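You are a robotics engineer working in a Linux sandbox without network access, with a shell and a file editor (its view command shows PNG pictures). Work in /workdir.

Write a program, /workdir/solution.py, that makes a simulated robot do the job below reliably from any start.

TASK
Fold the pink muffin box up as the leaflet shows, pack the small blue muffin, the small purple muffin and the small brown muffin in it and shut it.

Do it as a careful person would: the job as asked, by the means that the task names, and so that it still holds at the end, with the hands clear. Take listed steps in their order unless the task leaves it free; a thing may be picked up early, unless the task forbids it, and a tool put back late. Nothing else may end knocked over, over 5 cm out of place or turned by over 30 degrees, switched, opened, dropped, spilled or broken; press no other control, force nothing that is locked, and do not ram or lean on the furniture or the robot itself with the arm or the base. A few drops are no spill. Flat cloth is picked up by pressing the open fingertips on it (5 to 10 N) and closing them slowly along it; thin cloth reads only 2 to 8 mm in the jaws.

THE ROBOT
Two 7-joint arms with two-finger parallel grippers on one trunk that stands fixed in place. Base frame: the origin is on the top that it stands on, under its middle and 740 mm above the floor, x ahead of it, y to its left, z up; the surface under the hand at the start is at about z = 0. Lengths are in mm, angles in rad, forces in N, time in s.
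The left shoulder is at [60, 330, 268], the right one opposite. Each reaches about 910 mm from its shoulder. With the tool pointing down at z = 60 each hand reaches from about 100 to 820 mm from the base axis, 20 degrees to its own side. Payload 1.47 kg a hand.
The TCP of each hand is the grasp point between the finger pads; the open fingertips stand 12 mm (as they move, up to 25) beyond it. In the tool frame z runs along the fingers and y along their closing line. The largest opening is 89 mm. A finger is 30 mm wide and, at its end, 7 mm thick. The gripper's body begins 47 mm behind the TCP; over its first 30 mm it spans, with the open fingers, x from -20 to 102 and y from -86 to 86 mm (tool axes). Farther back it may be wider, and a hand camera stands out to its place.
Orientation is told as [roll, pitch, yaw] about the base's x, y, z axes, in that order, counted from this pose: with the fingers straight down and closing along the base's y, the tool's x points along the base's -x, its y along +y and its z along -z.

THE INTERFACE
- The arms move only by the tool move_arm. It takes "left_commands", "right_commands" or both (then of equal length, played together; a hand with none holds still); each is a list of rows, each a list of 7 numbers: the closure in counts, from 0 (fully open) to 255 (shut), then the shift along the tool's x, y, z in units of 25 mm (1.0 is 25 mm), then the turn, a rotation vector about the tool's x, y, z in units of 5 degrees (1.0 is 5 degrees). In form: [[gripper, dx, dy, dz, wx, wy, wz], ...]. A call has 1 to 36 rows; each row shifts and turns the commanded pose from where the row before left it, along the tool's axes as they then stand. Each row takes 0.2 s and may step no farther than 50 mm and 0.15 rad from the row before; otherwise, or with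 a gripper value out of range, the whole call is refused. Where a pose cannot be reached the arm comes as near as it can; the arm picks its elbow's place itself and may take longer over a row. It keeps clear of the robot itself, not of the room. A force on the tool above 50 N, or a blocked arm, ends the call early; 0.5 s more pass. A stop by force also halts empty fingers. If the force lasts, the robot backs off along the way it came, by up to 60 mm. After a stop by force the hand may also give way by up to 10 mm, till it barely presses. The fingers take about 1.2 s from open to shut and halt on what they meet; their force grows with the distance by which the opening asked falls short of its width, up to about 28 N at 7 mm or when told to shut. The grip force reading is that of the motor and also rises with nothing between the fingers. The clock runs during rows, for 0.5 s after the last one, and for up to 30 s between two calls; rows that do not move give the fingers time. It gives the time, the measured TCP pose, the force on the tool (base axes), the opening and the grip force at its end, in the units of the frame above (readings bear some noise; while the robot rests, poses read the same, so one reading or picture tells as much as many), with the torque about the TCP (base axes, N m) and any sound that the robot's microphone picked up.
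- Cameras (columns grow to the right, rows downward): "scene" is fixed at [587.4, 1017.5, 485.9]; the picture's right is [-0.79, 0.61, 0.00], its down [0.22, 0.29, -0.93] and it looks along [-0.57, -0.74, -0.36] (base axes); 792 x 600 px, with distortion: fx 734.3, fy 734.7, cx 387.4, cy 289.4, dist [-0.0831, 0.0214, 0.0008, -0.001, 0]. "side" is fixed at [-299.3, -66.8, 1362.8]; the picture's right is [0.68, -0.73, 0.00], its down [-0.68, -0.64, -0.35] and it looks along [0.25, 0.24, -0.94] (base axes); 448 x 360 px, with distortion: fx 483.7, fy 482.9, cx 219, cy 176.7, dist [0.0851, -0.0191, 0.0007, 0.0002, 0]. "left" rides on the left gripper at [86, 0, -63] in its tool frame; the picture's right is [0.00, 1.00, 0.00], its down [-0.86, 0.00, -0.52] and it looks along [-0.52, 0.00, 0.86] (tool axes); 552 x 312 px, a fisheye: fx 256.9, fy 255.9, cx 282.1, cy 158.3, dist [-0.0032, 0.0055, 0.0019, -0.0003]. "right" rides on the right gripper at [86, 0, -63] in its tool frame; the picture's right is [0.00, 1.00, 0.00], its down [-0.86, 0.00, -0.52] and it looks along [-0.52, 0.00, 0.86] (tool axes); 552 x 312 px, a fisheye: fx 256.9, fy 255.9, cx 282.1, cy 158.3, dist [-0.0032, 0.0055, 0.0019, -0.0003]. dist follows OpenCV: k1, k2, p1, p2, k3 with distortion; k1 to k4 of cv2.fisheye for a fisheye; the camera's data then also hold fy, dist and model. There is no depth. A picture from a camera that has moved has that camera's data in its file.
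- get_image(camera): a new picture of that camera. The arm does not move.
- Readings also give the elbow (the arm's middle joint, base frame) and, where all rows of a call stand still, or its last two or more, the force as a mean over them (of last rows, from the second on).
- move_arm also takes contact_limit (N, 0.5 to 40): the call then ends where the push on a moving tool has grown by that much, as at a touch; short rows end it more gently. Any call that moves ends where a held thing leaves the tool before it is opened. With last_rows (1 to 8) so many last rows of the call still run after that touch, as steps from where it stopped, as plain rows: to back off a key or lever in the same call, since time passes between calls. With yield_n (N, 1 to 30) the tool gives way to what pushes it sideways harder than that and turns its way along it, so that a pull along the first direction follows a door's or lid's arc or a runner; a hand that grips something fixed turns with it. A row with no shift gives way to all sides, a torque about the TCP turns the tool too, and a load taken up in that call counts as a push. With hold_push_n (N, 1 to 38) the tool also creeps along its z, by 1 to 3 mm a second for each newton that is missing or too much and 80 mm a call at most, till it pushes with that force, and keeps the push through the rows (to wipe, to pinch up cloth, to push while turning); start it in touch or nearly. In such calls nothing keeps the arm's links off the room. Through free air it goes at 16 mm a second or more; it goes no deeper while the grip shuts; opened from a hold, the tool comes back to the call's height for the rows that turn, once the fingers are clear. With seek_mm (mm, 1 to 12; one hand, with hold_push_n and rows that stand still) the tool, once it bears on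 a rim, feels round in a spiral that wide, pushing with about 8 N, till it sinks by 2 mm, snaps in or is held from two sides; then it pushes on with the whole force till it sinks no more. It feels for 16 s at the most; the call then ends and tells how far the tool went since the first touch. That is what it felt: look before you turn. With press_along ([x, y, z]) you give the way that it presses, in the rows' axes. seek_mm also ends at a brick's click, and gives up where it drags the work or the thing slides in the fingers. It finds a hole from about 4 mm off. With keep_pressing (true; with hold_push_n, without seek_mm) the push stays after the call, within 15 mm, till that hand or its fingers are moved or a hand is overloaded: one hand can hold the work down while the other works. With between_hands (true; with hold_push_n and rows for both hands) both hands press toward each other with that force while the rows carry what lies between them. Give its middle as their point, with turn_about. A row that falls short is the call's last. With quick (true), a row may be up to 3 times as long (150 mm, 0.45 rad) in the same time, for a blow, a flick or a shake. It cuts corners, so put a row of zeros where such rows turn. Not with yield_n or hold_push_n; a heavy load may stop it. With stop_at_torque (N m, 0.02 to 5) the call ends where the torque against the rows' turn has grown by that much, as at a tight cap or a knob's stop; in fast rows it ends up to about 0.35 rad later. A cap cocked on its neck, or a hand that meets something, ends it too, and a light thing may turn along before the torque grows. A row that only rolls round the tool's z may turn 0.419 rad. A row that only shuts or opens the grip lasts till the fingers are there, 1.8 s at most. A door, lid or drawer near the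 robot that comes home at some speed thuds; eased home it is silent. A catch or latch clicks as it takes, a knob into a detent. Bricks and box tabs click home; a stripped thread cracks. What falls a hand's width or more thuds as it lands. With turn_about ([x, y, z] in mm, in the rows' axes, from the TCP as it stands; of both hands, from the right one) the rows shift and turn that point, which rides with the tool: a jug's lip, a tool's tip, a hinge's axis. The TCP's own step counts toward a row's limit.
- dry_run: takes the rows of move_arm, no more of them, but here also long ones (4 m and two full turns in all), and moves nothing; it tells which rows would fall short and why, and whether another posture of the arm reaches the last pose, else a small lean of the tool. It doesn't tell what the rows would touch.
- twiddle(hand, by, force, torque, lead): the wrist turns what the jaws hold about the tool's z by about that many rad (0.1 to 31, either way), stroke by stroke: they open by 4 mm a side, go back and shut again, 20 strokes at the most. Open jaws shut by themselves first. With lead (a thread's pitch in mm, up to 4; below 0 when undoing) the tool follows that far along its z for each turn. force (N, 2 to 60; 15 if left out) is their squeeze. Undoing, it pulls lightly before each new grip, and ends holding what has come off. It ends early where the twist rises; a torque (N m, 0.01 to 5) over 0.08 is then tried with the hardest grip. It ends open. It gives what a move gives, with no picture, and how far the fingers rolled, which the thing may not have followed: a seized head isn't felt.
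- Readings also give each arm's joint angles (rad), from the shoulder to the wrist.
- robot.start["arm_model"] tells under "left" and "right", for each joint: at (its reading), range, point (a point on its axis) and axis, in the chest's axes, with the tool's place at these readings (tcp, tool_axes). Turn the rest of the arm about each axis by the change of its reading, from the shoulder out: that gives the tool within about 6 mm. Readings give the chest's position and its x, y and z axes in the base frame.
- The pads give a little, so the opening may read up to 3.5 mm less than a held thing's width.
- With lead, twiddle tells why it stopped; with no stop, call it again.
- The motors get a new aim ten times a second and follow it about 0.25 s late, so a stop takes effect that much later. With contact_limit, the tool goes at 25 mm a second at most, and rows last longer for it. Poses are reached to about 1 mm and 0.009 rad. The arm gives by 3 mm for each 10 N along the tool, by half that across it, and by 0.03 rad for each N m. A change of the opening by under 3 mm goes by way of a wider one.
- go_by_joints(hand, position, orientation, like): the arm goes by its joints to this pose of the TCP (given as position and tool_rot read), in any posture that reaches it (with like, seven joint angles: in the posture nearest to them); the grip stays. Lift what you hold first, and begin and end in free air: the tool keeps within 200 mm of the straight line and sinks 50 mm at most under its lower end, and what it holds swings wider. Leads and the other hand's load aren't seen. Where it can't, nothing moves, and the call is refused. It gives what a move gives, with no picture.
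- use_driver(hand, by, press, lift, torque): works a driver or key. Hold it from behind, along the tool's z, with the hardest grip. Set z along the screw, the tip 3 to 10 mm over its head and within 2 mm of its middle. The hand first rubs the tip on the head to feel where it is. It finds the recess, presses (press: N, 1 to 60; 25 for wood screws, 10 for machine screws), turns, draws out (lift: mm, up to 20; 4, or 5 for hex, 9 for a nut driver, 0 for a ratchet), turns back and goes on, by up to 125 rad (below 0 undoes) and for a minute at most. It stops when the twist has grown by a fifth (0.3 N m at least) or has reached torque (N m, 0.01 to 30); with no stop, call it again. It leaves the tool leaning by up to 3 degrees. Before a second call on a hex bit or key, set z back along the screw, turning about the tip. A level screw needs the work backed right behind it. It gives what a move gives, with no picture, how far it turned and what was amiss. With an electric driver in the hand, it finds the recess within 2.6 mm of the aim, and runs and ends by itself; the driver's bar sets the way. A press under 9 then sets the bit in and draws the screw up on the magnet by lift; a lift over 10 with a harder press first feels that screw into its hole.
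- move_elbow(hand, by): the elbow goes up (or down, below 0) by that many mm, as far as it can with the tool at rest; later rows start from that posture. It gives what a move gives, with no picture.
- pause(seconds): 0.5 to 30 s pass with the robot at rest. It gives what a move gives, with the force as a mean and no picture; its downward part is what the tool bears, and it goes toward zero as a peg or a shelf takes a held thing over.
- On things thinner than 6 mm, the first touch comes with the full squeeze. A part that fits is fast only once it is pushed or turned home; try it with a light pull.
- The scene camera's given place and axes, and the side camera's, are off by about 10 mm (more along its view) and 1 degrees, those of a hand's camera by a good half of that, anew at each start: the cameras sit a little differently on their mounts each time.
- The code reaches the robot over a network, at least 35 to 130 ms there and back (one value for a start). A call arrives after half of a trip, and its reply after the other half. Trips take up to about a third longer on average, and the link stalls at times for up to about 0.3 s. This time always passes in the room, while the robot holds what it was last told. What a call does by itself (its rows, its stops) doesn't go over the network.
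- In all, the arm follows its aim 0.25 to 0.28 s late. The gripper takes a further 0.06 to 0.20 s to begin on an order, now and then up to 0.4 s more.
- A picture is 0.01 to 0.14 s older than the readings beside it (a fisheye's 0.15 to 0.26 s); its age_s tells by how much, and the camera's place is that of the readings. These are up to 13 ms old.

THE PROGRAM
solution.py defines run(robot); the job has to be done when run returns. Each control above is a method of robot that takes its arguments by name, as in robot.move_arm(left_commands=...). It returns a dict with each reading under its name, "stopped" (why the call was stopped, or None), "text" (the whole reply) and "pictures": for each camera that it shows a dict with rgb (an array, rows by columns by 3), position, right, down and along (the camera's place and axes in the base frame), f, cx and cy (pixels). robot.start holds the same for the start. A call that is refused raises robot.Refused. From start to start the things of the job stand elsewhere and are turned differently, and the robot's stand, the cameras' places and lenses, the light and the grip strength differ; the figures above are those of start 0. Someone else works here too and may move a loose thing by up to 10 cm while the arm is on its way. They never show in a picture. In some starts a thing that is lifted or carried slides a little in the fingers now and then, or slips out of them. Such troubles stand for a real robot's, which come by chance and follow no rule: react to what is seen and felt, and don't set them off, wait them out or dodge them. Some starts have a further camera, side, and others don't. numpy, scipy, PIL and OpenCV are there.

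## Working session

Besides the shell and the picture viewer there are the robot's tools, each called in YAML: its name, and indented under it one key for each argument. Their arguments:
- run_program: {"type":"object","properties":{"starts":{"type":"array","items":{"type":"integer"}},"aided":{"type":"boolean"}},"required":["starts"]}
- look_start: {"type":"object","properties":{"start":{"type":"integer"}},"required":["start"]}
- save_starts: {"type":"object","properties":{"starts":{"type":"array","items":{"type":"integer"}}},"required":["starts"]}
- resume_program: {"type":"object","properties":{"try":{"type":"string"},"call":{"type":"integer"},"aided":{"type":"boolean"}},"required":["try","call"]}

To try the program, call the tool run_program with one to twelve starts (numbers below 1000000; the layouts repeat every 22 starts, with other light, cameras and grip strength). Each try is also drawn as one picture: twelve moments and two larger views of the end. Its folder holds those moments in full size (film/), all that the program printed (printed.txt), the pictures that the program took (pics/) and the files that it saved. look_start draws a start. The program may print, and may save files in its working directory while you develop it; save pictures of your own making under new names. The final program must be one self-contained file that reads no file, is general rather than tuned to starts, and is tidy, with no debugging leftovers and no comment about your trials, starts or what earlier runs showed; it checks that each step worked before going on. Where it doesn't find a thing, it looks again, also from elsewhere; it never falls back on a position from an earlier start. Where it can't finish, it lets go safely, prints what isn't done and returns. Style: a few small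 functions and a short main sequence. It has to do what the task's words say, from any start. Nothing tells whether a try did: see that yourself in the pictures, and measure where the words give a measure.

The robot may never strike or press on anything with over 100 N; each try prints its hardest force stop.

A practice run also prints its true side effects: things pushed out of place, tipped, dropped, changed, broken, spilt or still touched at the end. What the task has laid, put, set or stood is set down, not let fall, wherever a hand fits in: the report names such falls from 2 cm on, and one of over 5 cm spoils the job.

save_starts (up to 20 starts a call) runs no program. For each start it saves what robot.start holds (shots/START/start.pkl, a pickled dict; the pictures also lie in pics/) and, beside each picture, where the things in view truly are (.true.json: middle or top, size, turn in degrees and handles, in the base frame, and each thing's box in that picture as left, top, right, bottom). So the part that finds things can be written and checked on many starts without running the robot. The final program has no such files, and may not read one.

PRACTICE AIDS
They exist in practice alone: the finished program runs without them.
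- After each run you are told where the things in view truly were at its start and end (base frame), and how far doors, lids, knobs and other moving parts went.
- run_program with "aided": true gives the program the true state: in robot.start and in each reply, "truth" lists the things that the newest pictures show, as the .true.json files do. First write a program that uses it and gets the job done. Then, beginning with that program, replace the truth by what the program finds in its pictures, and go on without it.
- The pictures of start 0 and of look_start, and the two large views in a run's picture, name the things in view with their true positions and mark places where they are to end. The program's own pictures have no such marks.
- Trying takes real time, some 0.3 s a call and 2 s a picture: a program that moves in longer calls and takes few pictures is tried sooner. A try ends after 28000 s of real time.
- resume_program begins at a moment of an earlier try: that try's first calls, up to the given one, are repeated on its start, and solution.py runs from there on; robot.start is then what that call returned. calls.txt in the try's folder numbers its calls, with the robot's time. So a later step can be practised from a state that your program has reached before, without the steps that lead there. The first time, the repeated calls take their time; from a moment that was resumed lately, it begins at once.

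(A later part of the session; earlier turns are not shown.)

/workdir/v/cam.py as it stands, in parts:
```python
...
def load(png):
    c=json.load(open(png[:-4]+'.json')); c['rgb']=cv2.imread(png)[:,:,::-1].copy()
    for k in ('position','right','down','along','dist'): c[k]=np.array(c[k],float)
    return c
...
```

View /workdir/runs/048_start5/film.png

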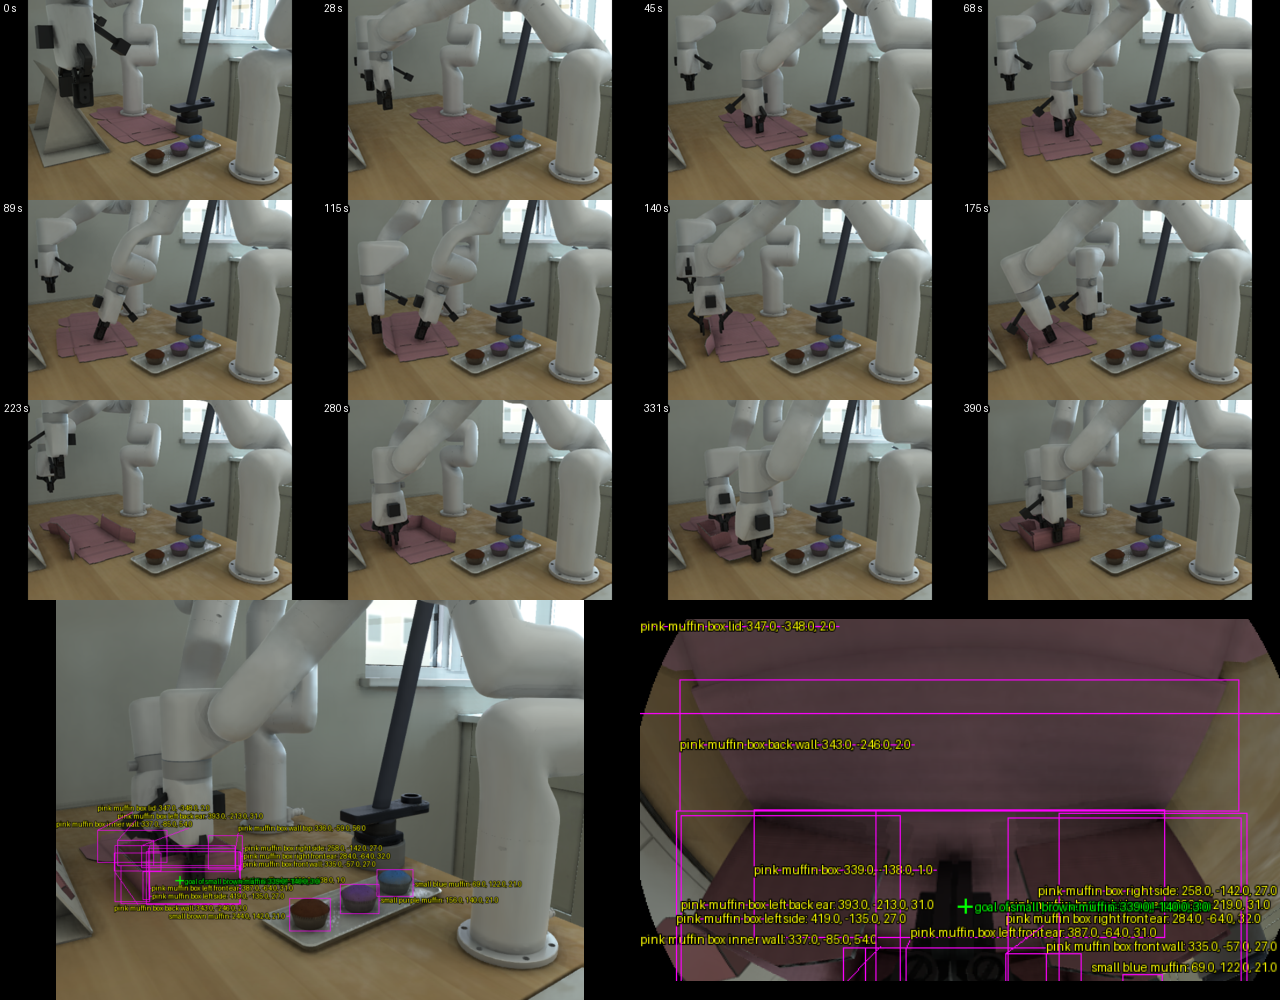

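```bash
cd /workdir; cut -c1-175 runs/028_start0/log.txt | grep -v GAP | head -38; sed -n '/^def main/,$p' runs/028_start0/solution.py | head -70; grep -h -E "IW" runs/023_start0/log.txt | cut -c1-170 | tail -14
```

```text
#1 unhold R[331 -10 133] e[-1.6 -5.9 -3.1] F[0.4 0.5 0.6] w85.0 | B(334,14,2 y-4 t0) IW 79 LBE 89 LFE 85 LS 73 RBE 91 RFE 91 RS 75
#2 pic side B(334,14,2 y-4 t0) IW 79 LBE 89 LFE 85 LS 73 RBE 91 RFE 91 RS 75
#3 R[ 322 -145 147] e[-0.4 0.4 -3.4] F[ 0.2 -0.2 -0. ] w69.8 | B(334,14,2 y-4 t0) IW 79 LBE 89 LFE 85 RBE 91 RFE 91
#4 to hold R[ 322 -143 25] e[-0.6 2.6 -3. ] F[ 0.1 -0.7 0.1] w69.8 | B(334,14,2 y-4 t0) IW 79 LBE 89 LFE 85 RBE 91
#5 touch R[ 322 -143 22] e[-0.8 2.5 8.3] F[ 0.2 -0.7 -0.1] w69.8 row 3R: TOUCH | B(334,14,2 y-4 t0) IW 79 LBE 89 LFE 85 RBE 91
#6 hold R[ 323 -143 21] F[-1.8 -3.9 13.7] w71.6 | B(334,14,2 y-4 t0) IW 79 LBE 89 LFE 85 RBE 91
#7 to side L[447 51 65] F[ 0.4 -0.1 -0.4] w0.3 | B(334,14,2 y-4 t0) IW 79 LBE 89 LFE 85 LS 73 RBE 91
#8 side in L[422 54 66] e[2.4 1.3 1.4] F[4.3 2. 0.4] w0.3 | B(331,15,2 y-3 t0) IW 79 LBE 89 LFE 85 LS 92 RBE 91
#9 side out L[434 52 64] F[-0.3 0.5 -0.5] w0.3 | B(331,15,2 y-3 t0) IW 79 LBE 89 LFE 85 LS 84 RBE 91
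#10 up L[438 51 124] F[ 0.4 -0.1 -1.1] w0.3 | B(331,15,2 y-3 t0) LBE 89 LFE 85 LS 84 RBE 91
#11 to side L[228 66 64] F[-0.1 -0.6 -0.5] w0.3 | B(331,15,2 y-3 t0) IW 79 LBE 89 RBE 91 RFE 91 RS 75
#12 side in L[252 66 64] e[-2. 1.4 -0.8] F[-2.9 2. 0. ] w0.3 | B(338,15,2 y-4 t0) IW 79 LBE 89 RBE 91 RFE 91 RS 92
#13 side out L[239 66 64] F[ 0.1 -0.4 0.5] w0.3 | B(338,15,2 y-4 t0) IW 79 LBE 89 RBE 91 RFE 91 RS 85
#14 up L[235 66 124] F[ 0. -0.2 0. ] w0.3 | B(338,15,2 y-4 t0) LBE 89 LS 84 RBE 91 RFE 91 RS 85
#15 L[348 214 139] F[-0.4 0.2 -0.2] w0.3 | B(338,15,2 y-4 t0) IW 79 LBE 89 RBE 91 RFE 91
#16 unhold R[ 324 -142 27] e[ -0.9 -0.1 -113.6] F[0.1 0.1 0.7] w69.4 row 3R: the held thing left the tool | B(338,15,2 y-4 t0) IW 79 LBE 89 RBE 91 RFE 91
#17 unhold R[ 324 -144 140] e[-1. -1.9 -0.1] F[-0.1 0.9 -0.2] w69.4 | B(338,15,2 y-4 t0) IW 79 LBE 89 LFE 85 RBE 91 RFE 91
#18 to hold R[334 -27 28] e[2.8 3. 0.7] F[0.3 0.3 0.4] w69.4 | B(338,15,2 y-4 t0) IW 79 LBE 89 LFE 85 LS 84 RBE 91 RFE 91 RS 85
#19 touch R[334 -28 25] e[ 2.8 1.9 11.6] F[0. 0. 1.3] w69.4 row 3R: TOUCH | B(338,15,2 y-4 t0) IW 79 LBE 89 LFE 85 LS 84 RBE 91 RFE 91 RS 85
#20 hold R[336 -27 23] e[ 1.9 1.7 -1.8] F[-4.1 -8.3 23.9] w74.0 | B(339,16,1 y-5 t0) IW 79 LBE 89 LFE 85 LS 84 RBE 91 RFE 91 RS 85
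#21 to edge L[345 170 33] F[-0.9 1.2 1.4] w0.3 | B(339,17,1 y-5 t0) IW 92 LBE 89 LFE 85 LS 84 RBE 91 RFE 91 RS 85
#22 down L[345 169 24] F[-0.8 1.1 4.1] w0.3 | B(339,17,1 y-5 t0) IW 101 LBE 89 LFE 85 LS 84 RBE 91 RFE 91 RS 85 WT 2
#23 edge L[344 163 24] F[ 1.1 11.7 4.9] w0.3 | B(339,17,1 y-5 t0) IW 144 LBE 89 LFE 85 LS 84 RBE 91 RFE 91 RS 85 WT 5
#24 carry 20 L[344 160 40] e[0.1 2.3 0.3] F[ 3.1 13.2 1.7] w0.3 | B(339,17,1 y-4 t0) FW 16 IW 129 LBE 89 LFE 85 LS 84 RBE 91 RFE 91 RS 85 WT 5
#25 carry 45 L[343 146 64] e[0.3 1.9 2.7] F[-1.6 12.6 7.3] w0.3 | B(339,17,1 y-4 t0) FW 43 IW 102 LBE 89 LFE 85 LS 84 RBE 91 RFE 91 RS 85 WT 5
#26 carry 75 L[341 113 77] e[-0.1 -4.6 0. ] F[-1.9 2.8 9.1] w0.3 | B(339,17,1 y-4 t0) FW 83 IW 94 LBE 89 LFE 88 LS 84 RBE 91 RFE 91 RS 85 WT 2
#27 release L[344 169 82] F[0.1 0.5 0.3] w0.3 | B(340,17,1 y-4 t0) FW 40 IW 85 LBE 89 LFE 85 LS 84 RBE 91 RFE 91 RS 85
#28 to wall L[373 140 56] F[0.8 0. 0. ] w70.6 | B(340,18,1 y-4 t0) FW 37 IW 85 LBE 89 LFE 85 LS 84 RBE 91 RFE 91 RS 85
#29 wall up L[370 88 81] F[-0. 2.5 -0.1] w70.8 | B(340,18,1 y-4 t0) FW 88 IW 85 LBE 89 LFE 89 LS 83 RBE 91 RFE 91 RS 85
#30 psi -25 L[371 98 76] F[-0.3 1.9 -0.3] w46.2 | B(340,18,1 y-4 t0) FW 89 IW 85 LBE 89 LFE 90 LS 83 RBE 91 RFE 92 RS 85
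#31 psi 0 L[371 93 70] F[0.8 1.5 1.2] w44.1 | B(340,18,1 y-4 t0) FW 89 IW 86 LBE 89 LFE 90 LS 83 RBE 91 RFE 92 RS 85
#32 psi 20 L[371 90 64] F[-0.2 2.4 2. ] w37.2 | B(340,18,1 y-4 t0) FW 90 IW 106 LBE 89 LFE 90 LS 83 RBE 91 RFE 92 RS 85 WT 3
#33 psi 40 L[370 88 61] F[-0.3 2.1 3.2] w30.9 | B(340,18,1 y-4 t0) FW 90 IW 121 LBE 89 LFE 90 LS 84 RBE 91 RFE 91 RS 85 WT 5
#34 psi 55 L[370 88 59] e[ 0.1 -0.4 2.9] F[-2.2 0.9 7.3] w26.1 | B(340,18,1 y-4 t0) FW 90 IW 124 LBE 89 LFE 90 LS 85 RBE 91 RFE 90 RS 85 WT 14
#35 psi 70 L[371 89 58] e[ 0.5 -1.9 5.1] F[-4.9 -0.4 14.2] w21.1 | B(340,18,1 y-4 t0) FW 90 IW 127 LBE 89 LFE 90 LS 86 RBE 91 RFE 90 RS 86 WT 22
#36 psi 82 L[371 91 54] e[ 0.3 -3.1 4.4] F[-3.9 -2.7 10.9] w16.9 | B(340,18,1 y-4 t0) FW 90 IW 125 LBE 89 LFE 90 LS 87 RBE 91 RFE 90 RS 87 WT 35
#37 pinch L[371 94 51] e[0.9 0.3 5.7] F[-4. 4.5 17. ] w10.2 | B(341,18,1 y-4 t0) FW 91 IW 123 LBE 89 LFE 90 LS 87 RBE 91 RFE 90 RS 87 WT 53
#38 unhold R[334 -24 38] e[ -2.9 0.3 -94.6] F[0.8 1.3 0.8] w72.4 row 4R: the held thing left the tool | B(341,18,2 y-4 t0) FW 90 IW 121 LBE 89 LFE 90 LS 88 RBE 91 RFE 90 RS 88
def main(robot):
    b = start(robot)
    unhold(b,'right',120)
    B = Box(b.pic('side'))
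    R=lean(B.tool(-270),B.d(0,-1),14)
    b.go('right',[(B.p(0,-160,150),B.tool(-225),70),(B.p(0,-160,150),B.tool(-270),70)],still=2)
    hold(b,'right',B.p(0,-160,3),B.tool(-270),15,70)
    side_in(b,'left',B,1,B.tool(90),v=45,u=77)
    side_in(b,'left',B,-1,B.tool(90),v=45,u=77)
    b.go('left',[(B.p(0,200,140),B.tool(180),0)])
    unhold(b,'right',120)
    hold(b,'right',B.p(0,-40,3),R,30,70)
    o=B.d(0,1); C=B.p(0,81.5,1.5)
    carry(b,'left',C,o,60,B.tool(180),F=14,out=32)
    B = Box(b.last)
    B2 = Box(b.last); B2.c=B.p(25,0)
    roll_over(b,'left',B2,B.tool(180))
    unhold(b,'right',110)
    R=lean(B.tool(-270),B.d(-1,0),25)
    b.go('right',[(tcp(B.p(-60,-20,130),R),R,0),(tcp(B.p(-55,78,90),R),R,0),(tcp(B.p(-55,78,70),R),R,0)],tag='over')
    b.go('right',[(tcp(B.p(-55,78,50),R),R,0)],step=3,contact_limit=3,tag='touch')
    for f in (15,25,37):
        b.go('right',[b.cmd['right']],still=5,hold_push_n=f,press_along=[float(x) for x in R.T@-Z],keep_pressing=True,tag='press')
    b.pic('scene')
    p,R=b.cmd['left']
    b.go('left',[(p-4*Z,R,0)],step=2,still=3,tag='down')
    b.go('left',[(p-4*Z,R,30)],still=5,tag='open')
    unhold(b,'right',90)
    b.go('right',[(B.p(-100,-100,200),B.tool(-180),0)])
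    b.go('left',[(p+90*Z,R,30)],still=1,tag='up')
    b.pic('scene')
#43 carry 20 L[345 205 38] e[-0.4 2.9 1.4] F[ 3.6 14.6 2.4] w0.0 | B(333,14,1 y-4 t0) IW 8 LBE 90 LFE 85 LS 71 RBE 90 RFE 92 RS 75 WT 8
#44 carry 45 L[344 193 58] e[0.7 1.9 2.3] F[-0.1 14.4 8.7] w0.0 | B(333,14,1 y-4 t0) IW 29 LBE 90 LFE 85 LS 71 RBE 90 RFE 92 RS 75 WT 13
#45 carry 75 L[342 167 73] e[-0.1 -2. 4. ] F[-4. 5.2 13.6] w0.0 | B(333,14,1 y-4 t0) IW 76 LBE 90 LFE 85 LS 71 RBE 90 RFE 92 RS 75 WT 4
#46 release L[344 216 77] F[-0.2 -0.1 -0.2] w0.0 | B(333,14,1 y-4 t0) IW 36 LBE 90 LFE 85 LS 71 RBE 90 RFE 92 RS 75
#47 behind L[346 217 43] F[ 0.2 -1. -0.6] w0.0 | B(333,14,1 y-4 t0) IW 36 LBE 90 LFE 85 LS 71 RBE 90 RFE 92 RS 75
#48 fold 100 L[343 160 61] e[ 0.5 -0. 1.7] F[-0.6 1.1 3.6] w0.0 | B(333,14,1 y-4 t0) IW 96 LBE 90 LFE 85 LS 71 RBE 90 RFE 92 RS 75 WT 8
#49 fold 140 L[340 139 46] F[0. 2.4 0.9] w0.0 | B(333,14,1 y-4 t0) IW 135 LBE 90 LFE 85 LS 71 RBE 90 RFE 92 RS 75 WT 9
#50 fold 150 L[340 135 41] F[0.4 2.1 1.3] w0.0 | B(333,14,1 y-4 t0) IW 144 LBE 90 LFE 85 LS 71 RBE 90 RFE 92 RS 75 WT 9
#51 fold 160 L[340 132 36] F[-1.5 1.1 3. ] w0.0 | B(333,15,1 y-4 t0) IW 155 LBE 90 LFE 85 LS 71 RBE 90 RFE 92 RS 75 WT 10
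#52 unfold L[344 176 60] F[-0.1 0.1 0.8] w0.0 | B(334,15,1 y-4 t0) IW 85 LBE 90 LFE 85 LS 71 RBE 90 RFE 92 RS 75
#53 away L[346 201 130] F[-0.5 0.5 0. ] w0.0 | B(334,15,1 y-4 t0) IW 85 LBE 90 LFE 85 LS 71 RBE 90 RFE 92 RS 75
#54 pic scene B(334,15,1 y-4 t0) IW 85 LBE 90 LFE 85 LS 71 RBE 90 RFE 92 RS 75
#55 pic side B(334,15,1 y-4 t0) IW 85 LBE 90 LFE 85 LS 71 RBE 90 RFE 92 RS 75
```

```bash
cd /workdir; cut -c1-175 runs/026_start0/log.txt | grep -v GAP | tail -32; sed -n '/ fold_beside /,$p' runs/048_start3/log.txt | cut -c1-150 | grep -v GAP | grep -v -e touch_down -e rise -e see; grep -E "fold_panel" runs/048_start5/log.txt runs/048_start12/log.txt | cut -c1-150
```

```text
#1 unhold R[331 -9 133] e[-1.6 -5.3 -2.9] F[0.4 0.5 0.5] w85.0 | B(333,14,2 y-4 t0) IW 79 LBE 89 LFE 85 LS 73 RBE 91 RFE 91 RS 75
#2 pic side B(333,14,2 y-4 t0) IW 79 LBE 89 LFE 85 LS 73 RBE 91 RFE 91 RS 75
#3 R[329 -47 148] e[-0. -0.9 -2. ] F[ 0.2 -0.1 0. ] w70.2 | B(333,14,2 y-4 t0) IW 79 LBE 89 LFE 85 LS 73 RBE 91 RFE 91 RS 75
#4 to hold R[330 -15 26] e[-0.3 2.6 -1.1] F[-0.1 -0.8 0.1] w70.2 | B(333,14,2 y-4 t0) IW 79 LBE 89 LFE 85 LS 73 RBE 91 RFE 91 RS 75
#5 touch R[331 -15 24] e[-0.2 2.5 11.2] F[-0.8 0.4 1.1] w70.2 row 2R: TOUCH | B(333,14,2 y-4 t0) IW 79 LBE 89 LFE 85 LS 73 RBE 91 RFE 91 RS 75
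#6 hold R[333 -13 22] e[ 2.2 2.1 -1.9] F[-4.6 -8.8 24.5] w73.3 | B(334,16,1 y-4 t0) IW 79 LBE 89 LFE 85 LS 73 RBE 91 RFE 91 RS 75
#7 to edge L[344 170 35] F[-0.9 0.7 -0.9] w0.3 | B(335,16,1 y-4 t0) IW 89 LBE 89 LFE 85 LS 73 RBE 91 RFE 91 RS 75
#8 down L[344 168 24] F[-0.7 1.1 3.6] w0.3 | B(335,16,1 y-4 t0) IW 101 LBE 89 LFE 85 LS 73 RBE 91 RFE 91 RS 75 WT 2
#9 edge L[344 161 24] F[ 1.1 11.7 5.3] w0.3 | B(335,16,1 y-4 t0) IW 144 LBE 89 LFE 85 LS 73 RBE 91 RFE 91 RS 75 WT 5
#10 carry 20 L[344 159 41] e[0.1 2.6 0.8] F[ 3.2 11.9 2.7] w0.3 | B(335,16,1 y-4 t0) FW 16 IW 128 LBE 89 LFE 85 LS 73 RBE 91 RFE 91 RS 75 WT 5
#11 carry 45 L[343 144 65] e[0.5 0.3 3.5] F[-1.2 12.1 8.3] w0.3 | B(335,16,1 y-4 t0) FW 45 IW 101 LBE 89 LFE 85 LS 73 RBE 91 RFE 91 RS 75 WT 5
#12 carry 75 L[341 112 77] e[ 0.2 -3.3 -0.7] F[-1.4 1.9 8. ] w0.3 | B(335,16,1 y-4 t0) FW 83 IW 91 LBE 89 LFE 108 LS 74 RBE 91 RFE 104 RS 75 WT 2
#13 release L[344 166 83] e[-1.5 -1.9 0.4] F[-0.1 0. 0.1] w0.3 | B(335,17,1 y-4 t0) FW 41 IW 85 LBE 89 LFE 85 LS 74 RBE 91 RFE 92 RS 75
#14 pic scene B(335,17,1 y-4 t0) FW 41 IW 85 LBE 89 LFE 85 LS 74 RBE 91 RFE 92 RS 75
#15 to wall L[341 131 52] e[-0.2 1.2 -2.2] F[ 0.8 -0.6 0. ] w70.5 | B(335,17,1 y-4 t0) FW 41 IW 85 LBE 89 LFE 85 LS 74 RBE 91 RFE 92 RS 75
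#16 wall up L[338 74 74] F[-0. 3.3 0.1] w70.8 | B(335,17,1 y-4 t0) FW 91 IW 78 LBE 89 LFE 99 LS 75 RBE 91 RFE 96 RS 76
#17 pic scene B(335,17,1 y-4 t0) FW 91 IW 78 LBE 89 LFE 99 LS 75 RBE 91 RFE 96 RS 76
#18 psi -8 L[339 92 73] e[ 0.4 3.9 -2. ] F[-0.3 7.8 2. ] w52.6 | B(335,17,1 y-4 t0) FW 82 IW 100 LBE 89 LFE 87 LS 76 RBE 91 RFE 92 RS 76 WT -11
#19 psi 15 L[338 85 72] e[ 0.3 -0.4 5.3] F[-6.9 -0.4 15.8] w51.9 | B(335,17,1 y-4 t0) FW 87 IW 98 LBE 89 LFE 95 LS 78 RBE 91 RFE 99 RS 77 WT -6
#20 psi 35 L[339 81 69] e[ 1.5 -2.7 9.7] F[-10.9 1.3 24.7] w50.8 | B(336,18,1 y-4 t0) FW 88 IW 100 LBE 89 LFE 98 LS 80 RBE 91 RFE 101 RS 80 WT -4
#21 psi 50 L[342 84 65] e[ 3.9 0.3 11. ] F[-9.9 12.1 30.2] w49.7 | B(336,18,1 y-4 t0) FW 82 IW 104 LBE 89 LFE 89 LS 81 RBE 91 RFE 93 RS 81
#22 psi 65 L[343 85 62] e[ 5.3 -2.1 13. ] F[-13.2 10.3 35.9] w49.4 | B(337,18,1 y-4 t0) FW 80 IW 107 LBE 89 LFE 88 LS 82 RBE 91 RFE 91 RS 83
#23 psi 80 L[344 86 59] e[ 5.9 -6. 13.2] F[-12.6 0.6 33.6] w48.7 | B(338,18,1 y-4 t0) FW 80 IW 109 LBE 89 LFE 88 LS 84 RBE 91 RFE 90 RS 84 WT 2
#24 pinch L[343 88 46] e[ 4.8 -4.7 2.6] F[ 3.8 -8.7 2.4] w43.4 | B(337,21,1 y-4 t0) FW 84 IW 128 LBE 89 LFE 89 LS 89 RBE 91 RFE 89 RS 89
#25 pic scene B(337,21,1 y-4 t0) FW 84 IW 128 LBE 89 LFE 89 LS 89 RBE 91 RFE 89 RS 89
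#26 pic left B(337,21,1 y-4 t0) FW 84 IW 128 LBE 89 LFE 89 LS 89 RBE 91 RFE 89 RS 89
#69 fold_beside L[323. -92. 130.9] w0 |
#72 hold_down L[333.1 -93.4 8. ] w0 F[ 3 -4 11] |
#73 hold_down L[333. -93.4 7.8] w0 F[ 1 2 24] |
#74 fold_beside R[ 469.4 -185.3 100.8] w0 |
#75 lift_panel R[ 469.3 -185.4 3.6] w0 |
#76 lift_panel R[ 467.9 -185.3 1.4] w0 |
#77 lift_panel R[ 467.1 -185. 0.4] w0 |
#78 swing R[ 460.1 -183.5 0.3] w0 F[2 0 0] row 9: TOUCH |
#79 swing R[ 460.1 -183.1 0.1] w0 F[ 9 -4 1] |
#80 swing R[ 446.3 -180.4 32.7] w0 F[10 -6 3] | B(322,-138 y-17.0) LS39
#81 come_back R[ 467.3 -184.8 2.7] w0 | LS14
#82 swing R[ 456.2 -181.5 3.2] w0 row 13: TOUCH | LS15
#83 swing R[ 456. -181.3 3.7] w0 F[5 0 0] | B(322,-139 y-17.0)
#84 swing R[ 441.7 -177.3 28.7] w0 F[ 5 -1 0] | LS48
#85 lift_panel R[ 423. -171.9 36.6] w0 F[ 3 -1 0] | LS72
#86 fold_panel R[ 462.1 -184. 38.4] w0 | LS34
#87 fold_panel R[ 458.5 -181.7 29.9] w0 |
#88 fold_panel R[ 365. -155.1 19.5] w0 F[ 6 -4 25] | LBE-40 LFE-40 LS151
#89 fold_panel R[ 435. -175.2 34.4] w0 | LBE-24 LFE-24 LS79
#90 fold_panel R[ 438.1 -176.3 110.1] w0 |
#92 fold_beside L[363.5 37.6 147.1] w0 |
#93 park R[ 400.3 -434.9 121.5] w0 |
#96 carry L[ 396.6 -159.9 110.4] w50 |
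#97 carry L[ 397.5 -160.9 23.6] w50 F[1 0 2] |
#98 carry L[ 394.3 -158. 20.7] w3 | B(321,-136 y-17.0) LS90
#99 carry L[ 410.9 -134.9 21.8] w3 | B(334,-135 y0.0)
#100 carry L[ 410.8 -135.2 21.4] w30 | LS79
#102 fold_beside L[350. -90.1 129.9] w0 |
#105 hold_down L[340.4 -89.7 7.7] w0 F[ 0 -1 14] |
#106 hold_down L[340.7 -89.9 7.6] w0 F[-4 3 24] |
#107 fold_beside R[ 183.8 -141.1 100.6] w0 | B(334,-136 y0.0)
#108 lift_panel R[ 183. -141. 4.1] w0 |
#109 lift_panel R[ 185. -139.7 1. ] w0 |
#110 lift_panel R[ 185.5 -140. 0.5] w0 |
#111 swing R[ 192.2 -139.5 0.8] w0 row 8: TOUCH | B(335,-136 y0.0)
#112 swing R[ 192.4 -139.4 1.6] w0 F[-9 0 1] |
#113 swing R[ 232.7 -137.6 30.2] w0 | B(339,-136 y1.0) LFE-23 LS78
#114 come_back R[ 183.5 -139.6 3.7] w0 |
#115 lift_panel R[ 184.9 -139.8 0.7] w0 |
#116 lift_panel R[ 185.6 -140.4 0.7] w0 |
#117 swing R[ 196.7 -140.5 0.5] w0 row 12: TOUCH |
#118 swing R[ 196.9 -140.5 0.6] w0 F[-8 -1 0] |
#119 swing R[ 215.8 -137.6 34.1] w0 | B(342,-137 y2.0) LBE-23 RS12
#120 come_back R[ 182.7 -140.3 2.9] w0 |
#121 lift_panel R[ 184.3 -140.1 1. ] w0 |
#122 lift_panel R[ 185.7 -140.2 1. ] w0 |
#123 swing R[ 200.8 -140.1 0.6] w0 row 15: TOUCH |
#124 swing R[ 201.3 -140.4 1.1] w0 F[-6 0 1] |
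#125 swing R[ 220.7 -140.4 32.4] w0 F[-7 -1 2] | B(343,-137 y2.0) RS54
#126 come_back R[ 184.1 -139.3 3.2] w0 | RS24
#127 swing R[ 204.2 -139.5 4.1] w0 row 19: TOUCH | B(343,-137 y3.0)
#128 swing R[ 204.8 -139.4 4.5] w0 F[-4 0 1] | RS26
#129 swing R[ 222.3 -138.9 29.2] w0 F[-4 -1 -1] | RS57
#130 lift_panel R[ 240.7 -141.5 35.5] w0 F[-2 0 -2] | RS77
#131 fold_panel R[ 198.7 -140.2 38.3] w0 | RS36
#132 fold_panel R[ 202.2 -140.8 30.5] w0 |
#133 fold_panel R[ 299.1 -137.9 22.4] w0 F[-21 -3 45] row 24: the force on the tool passed its limit at 52 N (the readings are from after the stop) | 
TROUBLE the right hand was stopped in row 24 (right hand): the force on the tool passed its limit at 52 N (the readings are from after the stop); the 
#134 run pic scene |
END 238.0
runs/048_start5/log.txt:#71 fold_panel R[ 456.3 -173.6 38.6] w0 | LS34
runs/048_start5/log.txt:#72 fold_panel R[ 454.9 -175.1 29.7] w0 |
runs/048_start5/log.txt:#73 fold_panel R[ 358.7 -155.9 19.3] w0 F[ 4 -5 26] | B(313,-144 y-12.0) LBE-40 LFE-40 LS151
runs/048_start5/log.txt:#74 fold_panel R[ 429.6 -169. 33.6] w0 | LBE-24 LFE-24 LS79
runs/048_start5/log.txt:#75 fold_panel R[ 432.8 -169.4 109. ] w0 |
runs/048_start5/log.txt:#115 fold_panel R[ 193.2 -138.1 38.6] w0 | RS34
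runs/048_start5/log.txt:#116 fold_panel R[ 200.3 -141.6 31.6] w0 |
runs/048_start5/log.txt:#117 fold_panel R[ 298.5 -140.2 15.3] w0 F[-9 0 28] | RBE-70 RFE-70 RS159
runs/048_start5/log.txt:#118 fold_panel R[ 223.4 -141.8 35.6] w0 | RBE-33 RFE-33 RS82
runs/048_start5/log.txt:#119 fold_panel R[ 220.5 -139.5 111.9] w0 |
runs/048_start12/log.txt:#63 fold_panel R[ 458.1 -183.8 38. ] w0 | LS34
runs/048_start12/log.txt:#64 fold_panel R[ 455.6 -185.9 30.7] w0 |
runs/048_start12/log.txt:#65 fold_panel R[ 363.2 -156.7 19.2] w0 F[ 6 0 26] | LBE-37 LFE-37 LS150
runs/048_start12/log.txt:#66 fold_panel R[ 432.2 -177.4 36.1] w0 | LBE-20 LFE-20 LS77
runs/048_start12/log.txt:#67 fold_panel R[ 435.4 -180.8 110.4] w0 |
```

```bash
cd /workdir; dev/rr 048_start3 73 88; echo; dev/rr 048_start3 106 133; echo; dev/rr 048_start5 99 118; python3 - <<'E'
import pickle
f=open('/workdir/runs/048_start9/rec.pkl','rb')
while 1:
    n,r=pickle.load(f)
    if n==104: print(r['text'][:1500]); break
E
```

```text
73 111.6 L[324.  -90.6  30.5] F[ 1.2  1.7 23.6] w0.0 R[ 399.5 -435.1  145.2] F[-0.  -0.1  0.2] w0.0
74 113.7 L[324.  -90.6  30.5] F[ 1.1  2.3 26.4] w0.0 R[ 469.5 -185.2  125.4] F[1.1 0.2 0.2] w0.0
75 115.1 L[324.  -90.6  30.5] F[ 1.   2.  25.8] w0.0 R[ 469.4 -185.3   28.2] F[ 0.3 -0.5 -0.6] w0.0
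76 116.2 L[324.  -90.6  30.5] F[ 1.3  2.3 25.9] w0.0 R[ 468.  -185.3   26. ] F[ 0.  -0.5  0.2] w0.0
77 117.2 L[324.  -90.6  30.5] F[ 0.5  1.8 25.9] w0.0 R[ 467.  -185.1   25. ] F[ 0.  -0.5 -0.1] w0.0
78 119.8 L[324.  -90.6  30.5] F[ 0.9  3.  26.1] w0.0 R[ 459.9 -183.6   24.9] F[ 2.  -0.2 -0.1] w0.0
79 121.0 L[324.  -90.6  30.5] F[ 0.4  2.7 25.8] w0.0 R[ 459.8 -183.2   24.7] F[ 8.7 -3.8  0.8] w0.0
80 124.5 L[321.9 -90.3  30.5] F[-2.3  3.3 25.9] w0.0 R[ 445.9 -180.5   57.3] F[10.5 -6.4  3.1] w0.0
81 126.6 L[321.9 -90.3  30.5] F[-2.9  2.7 26.3] w0.0 R[ 467.4 -184.7   27.3] F[-0.4  0.   0.2] w0.0
82 129.9 L[322.  -90.3  30.5] F[-2.3  2.2 25.1] w0.0 R[ 456.3 -181.4   27.8] F[ 0.8 -0.5  0.3] w0.0
83 131.2 L[321.9 -90.4  30.5] F[-1.8  2.7 24.1] w0.0 R[ 455.9 -181.3   28.3] F[ 5.3 -0.1  0.5] w0.0
84 134.3 L[321.9 -90.4  30.5] F[-2.7  2.5 25.3] w0.0 R[ 441.6 -177.2   53.3] F[ 5.3 -1.1  0.1] w0.0
85 135.7 L[321.9 -90.4  30.5] F[-2.3  3.  25. ] w0.0 R[ 426.9 -173.    60.8] F[ 3.1 -1.2  0. ] w0.0
86 137.0 L[321.9 -90.4  30.5] F[-3.2  3.1 26.3] w0.0 R[ 464.2 -184.6   62.9] F[ 0.2 -0.1  0.6] w0.0
87 139.3 L[321.9 -90.4  30.5] F[-3.   2.6 24.3] w0.0 R[ 460.6 -182.2   54.4] F[-0.4  0.3 -0.3] w0.0
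88 145.1 L[321.9 -90.5  30.5] F[-2.3  2.4 24.7] w0.0 R[ 373.7 -157.9   42.3] F[ 5.6 -3.9 25.5] w0.0

106 177.8 L[349.7 -89.7  30.5] F[-4.4  3.1 24.1] w0.0 R[ 400.2 -435.   146.3] F[ 0.1 -0.1 -0.1] w0.0
107 180.3 L[349.7 -89.7  30.5] F[-3.9  3.3 25.7] w0.0 R[ 183.8 -141.   125.2] F[0.  0.9 0.2] w0.0
108 182.5 L[349.7 -89.7  30.5] F[-4.3  3.6 25.8] w0.0 R[ 183.  -141.    28.7] F[-0.8  0.2 -0.6] w0.0
109 183.6 L[349.8 -89.8  30.5] F[-3.4  3.8 25.5] w0.0 R[ 185.  -139.7   25.6] F[0.3 0.4 0.6] w0.0
110 184.6 L[349.8 -89.8  30.5] F[-3.9  3.3 24.8] w0.0 R[ 185.5 -140.    25.1] F[ 0.7  0.  -0.1] w0.0
111 187.0 L[350.1 -89.9  30.5] F[-2.5  2.2 25.4] w0.0 R[ 192.2 -139.5   25.4] F[0.4 0.4 1. ] w0.0
112 188.3 L[350.2 -90.   30.5] F[-3.1  2.3 25.1] w0.0 R[ 192.7 -139.3   26.2] F[-8.8 -0.4  1.2] w0.0
113 191.8 L[353.4 -89.8  30.5] F[-0.3  1.1 25.4] w0.0 R[ 232.7 -137.6   54.8] F[0.3 0.1 0.2] w0.0
114 194.1 L[353.4 -89.8  30.5] F[ 0.7  1.4 24.7] w0.0 R[ 183.5 -139.6   28.3] F[-0.2 -0.4 -1.1] w0.0
115 195.1 L[353.4 -89.8  30.5] F[ 0.7  1.2 23.5] w0.0 R[ 184.8 -139.9   25.3] F[ 1.   0.  -0.4] w0.0
116 196.2 L[353.4 -89.8  30.5] F[ 0.7  0.  23.6] w0.0 R[ 185.7 -140.4   25.3] F[0.2 1.4 0.1] w0.0
117 199.2 L[353.4 -89.8  30.5] F[ 0.2  1.5 23.6] w0.0 R[ 196.8 -140.5   25.1] F[-0.1  0.7  0.1] w0.0
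118 200.4 L[353.4 -89.8  30.5] F[ 1.1  0.7 24.9] w0.0 R[ 197.2 -140.3   25.2] F[-7.8 -1.1  0.5] w0.0
119 203.9 L[355.7 -89.8  30.5] F[ 2.8  2.2 25.7] w0.0 R[ 215.9 -137.6   58.7] F[-0.1 -0.8  0.1] w0.0
120 206.2 L[355.7 -89.9  30.5] F[ 2.4  2.  26. ] w0.0 R[ 182.6 -140.4   27.5] F[-0.9  0.2  0.1] w0.0
121 207.2 L[355.7 -89.9  30.5] F[ 2.6  1.9 25.9] w0.0 R[ 184.2 -140.2   25.6] F[-0.2  0.4  0.2] w0.0
122 208.3 L[355.7 -89.9  30.5] F[ 2.5  3.3 24.9] w0.0 R[ 185.7 -140.1   25.6] F[-0.3  0.9  0.3] w0.0
123 212.1 L[355.7 -90.   30.5] F[ 2.7  2.8 26.6] w0.0 R[ 200.8 -140.    25.2] F[-0.7 -1.1 -0.4] w0.0
124 213.3 L[355.7 -90.   30.5] F[ 2.1  1.8 25.8] w0.0 R[ 201.5 -140.2   25.7] F[-6.3  0.1  1. ] w0.0
125 216.8 L[356.  -90.2  30.5] F[ 3.4  0.6 24.7] w0.0 R[ 220.9 -140.2   57. ] F[-6.6 -1.1  1.9] w0.0
126 218.9 L[356.  -90.1  30.5] F[ 2.3  1.1 25.1] w0.0 R[ 184.1 -139.3   27.8] F[-0.1  0.2  1.1] w0.0
127 223.4 L[355.9 -90.2  30.5] F[ 4.1  1.5 26.1] w0.0 R[ 204.2 -139.5   28.7] F[-0.8  0.   0.1] w0.0
128 224.5 L[355.9 -90.2  30.5] F[ 3.1  1.5 25.3] w0.0 R[ 204.8 -139.3   29.1] F[-4.5  0.4  0.6] w0.0
129 227.6 L[355.9 -90.2  30.5] F[ 3.4  0.7 25.6] w0.0 R[ 222.3 -138.9   53.8] F[-4.  -1.  -1.2] w0.0
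130 229.0 L[355.9 -90.2  30.5] F[ 3.2  1.5 25.1] w0.0 R[ 236.4 -141.4   59.7] F[-2.5 -0.4 -1.5] w0.0
131 230.2 L[355.9 -90.2  30.5] F[ 3.   1.7 26. ] w0.0 R[ 196.5 -140.2   62.8] F[ 0.1  0.5 -0.9] w0.0
132 232.5 L[355.9 -90.2  30.5] F[ 3.2  1.8 26.6] w0.0 R[ 200.2 -140.9   55. ] F[ 0.5 -0.1  0.3] w0.0
133 238.0 L[355.4 -89.9  31. ] F[ 4.4  0.6 24.5] w0.0 R[ 289.4 -138.5   44.9] F[-21.3  -3.   45. ] w0.0

99 172.8 L[351.  -90.   30.5] F[ 2.4  3.1 25.6] w0.0 R[ 183.8 -140.8   28.3] F[-0.8  0.5 -0.8] w0.0
100 173.8 L[351.  -90.   30.5] F[ 2.2  2.4 24.9] w0.0 R[ 184.7 -139.5   25.3] F[-0.2  0.1 -0.6] w0.0
101 174.8 L[351.  -90.   30.5] F[ 2.6  2.5 25. ] w0.0 R[ 186.1 -139.5   25.3] F[-0.3 -0.6  0.1] w0.0
102 177.1 L[351.  -90.   30.5] F[ 1.9  2.1 24.1] w0.0 R[ 191.3 -139.6   24.6] F[ 0.1  1.  -0.3] w0.0
103 178.3 L[350.9 -90.1  30.5] F[ 2.6  2.8 25. ] w0.0 R[ 195.2 -137.7   25.9] F[ 0.3 -0.2 -0.1] w0.0
104 179.7 L[350.9 -90.1  30.5] F[ 2.4  2.7 24.7] w0.0 R[ 183.7 -140.1   28.3] F[ 0.4 -0.1  0.2] w0.0
105 180.7 L[350.9 -90.1  30.5] F[ 2.2  2.6 24.7] w0.0 R[ 184.9 -140.3   25.8] F[0.4 0.3 0.4] w0.0
106 181.7 L[350.9 -90.1  30.5] F[ 1.6  2.2 25. ] w0.0 R[ 184.9 -140.3   25.9] F[-0.1 -0.2 -0.5] w0.0
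107 184.9 L[350.9 -90.1  30.5] F[ 2.3  2.1 24.8] w0.0 R[ 197.5 -140.7   25.4] F[ 0.3  0.2 -0.6] w0.0
108 186.1 L[350.9 -90.2  30.5] F[ 1.8  2.1 24.6] w0.0 R[ 197.9 -140.4   25.7] F[-9.   0.4  1.3] w0.0
109 189.6 L[352.2 -90.4  30.4] F[ 3.7  0.9 22.7] w0.0 R[ 211.4 -140.9   57.7] F[-10.   -2.7   2.4] w0.0
110 191.9 L[352.2 -90.4  30.4] F[ 3.6  1.7 24.1] w0.0 R[ 184.4 -138.6   28.1] F[-0.3 -0.3  0.3] w0.0
111 195.7 L[352.1 -90.5  30.4] F[ 4.5  1.9 24.4] w0.0 R[ 200.7 -137.9   27.8] F[-0.9  1.2  0.4] w0.0
112 196.9 L[352.1 -90.5  30.4] F[ 3.3  1.2 24.1] w0.0 R[ 201.  -138.2   27.9] F[-4.8 -0.3  1. ] w0.0
113 200.0 L[352.1 -90.5  30.4] F[ 3.6  1.  24.2] w0.0 R[ 213.9 -138.4   52.7] F[-5.9  0.   0.5] w0.0
114 201.4 L[352.1 -90.5  30.4] F[ 4.3  0.8 24.5] w0.0 R[ 231.9 -139.2   60.3] F[-3.3  0.6 -0.5] w0.0
115 202.6 L[352.1 -90.5  30.4] F[ 4.8  1.1 24.3] w0.0 R[ 190.9 -138.1   63.1] F[0.1 1.2 0. ] w0.0
116 204.7 L[352.1 -90.6  30.4] F[ 4.5  0.5 23.3] w0.0 R[ 198.2 -141.7   56.1] F[-0.3 -0.3  0.1] w0.0
117 210.4 L[352.1 -90.6  30.3] F[ 4.   0.9 23.6] w0.0 R[ 289.1 -140.5   38. ] F[-9.1  0.2 27.6] w0.0
118 212.7 L[352.1 -90.6  30.4] F[ 3.9  0.5 23.6] w0.0 R[ 218.6 -141.7   59.7] F[ 0.  -0.6  0.5] w0.0
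clock: 173.9
left_position: [353.5, 37.4, 30.9]
left_tool_rot: [0.003, -0.364, -3.14]
left_wrist_force: [-0.2, 0.9, 1.6]
left_moment: [-0.02, 0.0, 0.02]
left_grip_width: 0.0
left_grip_force: 21.8
left_joint angles: [-0.047, 0.475, 0.742, 2.19, -0.108, 0.88, 0.766]
left_elbow: [231.0, 299.5, 510.0]
right_position: [201.1, -16.5, 36.4]
right_tool_rot: [0.007, -0.018, -3.138]
right_wrist_force: [0.3, -0.3, -0.3]
right_moment: [0.0, -0.03, -0.01]
right_grip_width: 0.0
right_grip_force: 22.7
right_joint angles: [-0.445, -0.206, 1.662, 2.674, 0.463, 0.508, 0.799]
right_elbow: [26.2, -254.2, 557.0]
right joints allow a turn about the tool's z of: [2.793, -4.014]
chest position: [0.1, -0.1, 268.0]
chest axes: [[1.0, 0.0, 0.0], [0.0, 1.0, 0.0], [0.0, 0.0, 1.0]]
stops so far: 1, the hardest at 50 N
stopped in row 7 (left hand): the force on the tool passed its limit at 50 N (the readings are from after the stop); the commanded pose is now the measured one
```

```bash
cd /workdir; sed -n '/^def roll_over/,/^def /p' runs/028_start0/solution.py | head -30; sed -n '/^def fold_over/,/^def lock_tabs/p' runs/047_start0/solution.py | grep -v '^$' | sed -n '/^def roll\|^def fold_front(\|^def fold_over/,/^def /p' | head -70; sed -n '/ see /,/ fold_beside /p' runs/048_start3/log.txt | cut -c1-130 | awk '/fold_beside/{exit} {print}' | grep -v -e touch_down | head -70
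```

```text
def roll_over(b, h, B, R):
    b.go(h, [jaw(B, R, 145, 110, 70, 30), jaw(B, R, 145, 22, 70, 30)], still=1, tag='to wall')
    b.go(h, [jaw(B, R, 83 + 44 * np.cos(np.radians(t)), 44 * np.sin(np.radians(t)) - 1, 70, np.interp(t, [35, 90], [30, 45])) for t in np.arange(35, 91, 5)], still=3, tag='wall up')
    for psi, rho in [(-25, 45), (0, 33), (20, 22), (40, 10), (55, 3), (70, 0), (82, 0)]:
        t = np.radians(psi); vi = 81.5 - 35 * np.cos(t) - 1.5 * np.sin(t); zi = 59.5 - 35 * np.sin(t) + 1.5 * np.cos(t)
        w = (83 - vi) / np.cos(np.radians(rho))
        P = jaw(B, R, 83, zi - w * np.sin(np.radians(rho)), w, rho)
        b.go(h, [P], step=4, turn=0.06, still=3, tag='psi %d' % psi)
    P = jaw(B, R, 83, 20, 9, 0)
    b.go(h, [(P[0], P[1], 0)], still=4, tag='pinch')
def main(robot):
def fold_over(hand, crease, length, yaw, top, leans=(10, 30)):
    """Bend a half raised panel far over: it springs back by about half."""
    def at(angle):
        out, up = unit(angle)
        lean = np.interp(angle, (45, 130), leans)
        radius = length - 13
        return crease.pose(radius * out + 1.5 * up, 0, 1.5 + radius * up - 1.5 * out, yaw, (lean, 0), edge=-6)
    hand.move(crease.pose(length + 6, 0, 0.35 * length, yaw, (leans[0], 0), edge=-6), step=15)
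    hand.move(*[at(a) for a in np.linspace(45, top, 16)], step=6, rest=3)
    away = shifted(at(70), crease.way(25, 0))
    hand.move(*[at(a) for a in np.arange(top - 10, 69, -10)], away, step=9)
    hand.move(crease.pose(length - 5, 0, 110, yaw))
def fold_ear(hand, box, side, end, yaw, lean=0):
def roll_inner_wall(hand, crease, yaw):
    """Stand the front wall up with one finger and curl the inner wall over the ears with the other."""
    def jaw(u, z, opening, lean):
        return crease.pose(u, 0, z, yaw, (lean, 0), opening, edge=opening / 2)
    def curl(angle, lean):
        inward, down = unit(angle)
        opening = (1.5 + 35 * inward + 1.5 * down) / unit(lean)[0]
        return jaw(1.5, 59.5 - 35 * down + 1.5 * inward - opening * unit(lean)[1], opening, lean)
    hand.move(jaw(64, 100, 70, 30), jaw(64, 22, 70, 30))
    hand.move(*[jaw(1.5 + 44 * unit(a)[0], 44 * unit(a)[1] - 1, 70, np.interp(a, (35, 90), (30, 45)))
                for a in range(35, 91, 5)], rest=2)
    hand.move(curl(-25, 45), step=4, rest=3)
    hand.move(curl(0, 33), curl(20, 22), curl(40, 10), step=4, turn=3, rest=2)
    hand.move(curl(55, 3), curl(70, 0), curl(82, 0), step=2, turn=3, rest=2)
    hand.move(shifted(jaw(1.5, 20, 9, 0), 0, opening=0), rest=4)
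    if hand.pose[6] > 14:
        raise Trouble("the inner wall did not go down")
def carry(hand, box, goal, u, v, yaw):
def fold_front(left, right, box):
    right.hold_down(box, 0, -40, -270, 30, lean=(0, -14))
    crease = lift_panel(left, box.part(0, 136, 90), 51, 90)
    fold_over(left, crease, 51, 180, 160)
    crease = lift_panel(left, box.part(0, 81.5, 90), 60, 90, room=32)
    roll_inner_wall(left, crease.part(0, -42), 180)
    right.rise(120)
    return crease.part(-81.5, 0, -90)
def lock_tabs(left, right, box):
#15 see L[ 153.5 -208.5 216.1] w0 |
#16 see pic left |
#19 slide_blank L[ 166. -164.7 2.9] w70 F[-2 1 4] |
#20 slide_blank L[ 222. -161.5 2.9] w70 F[-3 1 5] | B(112,-147 y-7.0)
#21 slide_blank L[ 222.7 -160.8 21.1] w70 | B(112,-147 y-6.0)
#22 see L[ 201. -207.7 213.6] w9 |
#23 see pic left |
#26 slide_blank L[ 164.7 -157.5 2.9] w70 F[0 1 5] | B(112,-147 y-7.0)
#27 slide_blank L[ 207.3 -155.1 2.8] w70 F[ 0 -1 3] row 11: TOUCH | B(141,-145 y-8.0)
#28 slide_blank L[ 207.3 -155.3 2.6] w70 F[-1 0 9] |
#29 slide_blank L[ 212.2 -155.3 2.9] w70 F[1 1 3] row 3: TOUCH | B(146,-146 y-8.0)
#30 slide_blank L[ 211.9 -155.9 2.6] w70 F[0 3 4] |
#31 slide_blank L[ 228.9 -155.1 3. ] w70 F[2 2 4] row 6: TOUCH | B(158,-146 y-9.0)
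#32 slide_blank L[ 228.9 -155.5 2.9] w70 F[0 2 9] |
#33 slide_blank L[ 237.5 -156.8 3. ] w69 F[1 0 3] row 4: TOUCH | B(166,-146 y-9.0)
#34 slide_blank L[ 237.5 -157.1 2.9] w71 F[-1 3 8] |
#35 slide_blank L[ 245.9 -156.5 3. ] w70 F[1 1 2] row 4: LEFT | B(173,-146 y-9.0)
#36 slide_blank L[ 263.2 -155. 3. ] w70 F[2 1 4] row 6: TOUCH | B(183,-145 y-10.0)
#37 slide_blank L[ 261.3 -154.6 19.8] w69 |
#38 see L[ 275.1 -205.9 213.5] w0 |
#39 see pic left |
#42 slide_blank L[ 165.1 -150.4 2.9] w70 F[1 1 4] |
#43 slide_blank L[ 211. -146.5 2.7] w70 F[1 0 4] row 11: TOUCH | B(219,-143 y-11.0)
#44 slide_blank L[ 211. -146.8 2.6] w71 F[0 1 9] |
#45 slide_blank L[ 222.5 -147.4 3.1] w70 F[1 1 3] row 5: TOUCH | B(230,-144 y-11.0)
#46 slide_blank L[ 222.5 -147.6 2.9] w70 F[1 1 8] |
#47 slide_blank L[ 255.7 -144.4 2.8] w70 F[1 0 5] row 9: TOUCH | B(258,-143 y-13.0)
#48 slide_blank L[ 255.8 -144.9 2.8] w72 F[ 1 3 11] |
#49 slide_blank L[ 262.1 -145.2 2.8] w70 F[1 1 4] row 4: TOUCH | B(265,-144 y-13.0)
#50 slide_blank L[ 262. -145.4 2.6] w70 F[-1 1 8] |
#51 slide_blank L[ 285.5 -144.7 2.9] w70 F[1 1 4] row 7: TOUCH | B(285,-144 y-14.0)
#52 slide_blank L[ 283. -145. 20.3] w70 | B(284,-143 y-14.0)
#53 see L[ 359. -199.4 214.5] w0 |
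#54 see pic left |
#57 slide_blank L[ 249.5 -148.9 2.8] w70 F[0 1 3] |
#58 slide_blank L[ 307.3 -139.6 2.7] w70 F[-3 0 5] | B(324,-139 y-16.0)
#59 slide_blank L[ 308. -140.1 20.8] w70 | B(325,-139 y-16.0)
#60 see L[ 402.3 -193.9 213.9] w0 |
#61 see pic left |
#62 park R[ 399.4 -435.2 120.6] w0 |
#63 see L[ 392.4 -197.2 214. ] w0 |
#64 see pic left |
#65 main L[362.3 -13.4 215. ] w0 |
#66 main pic left |
#67 main L[ 290.1 -223. 215. ] w0 |
#68 main pic left |
```

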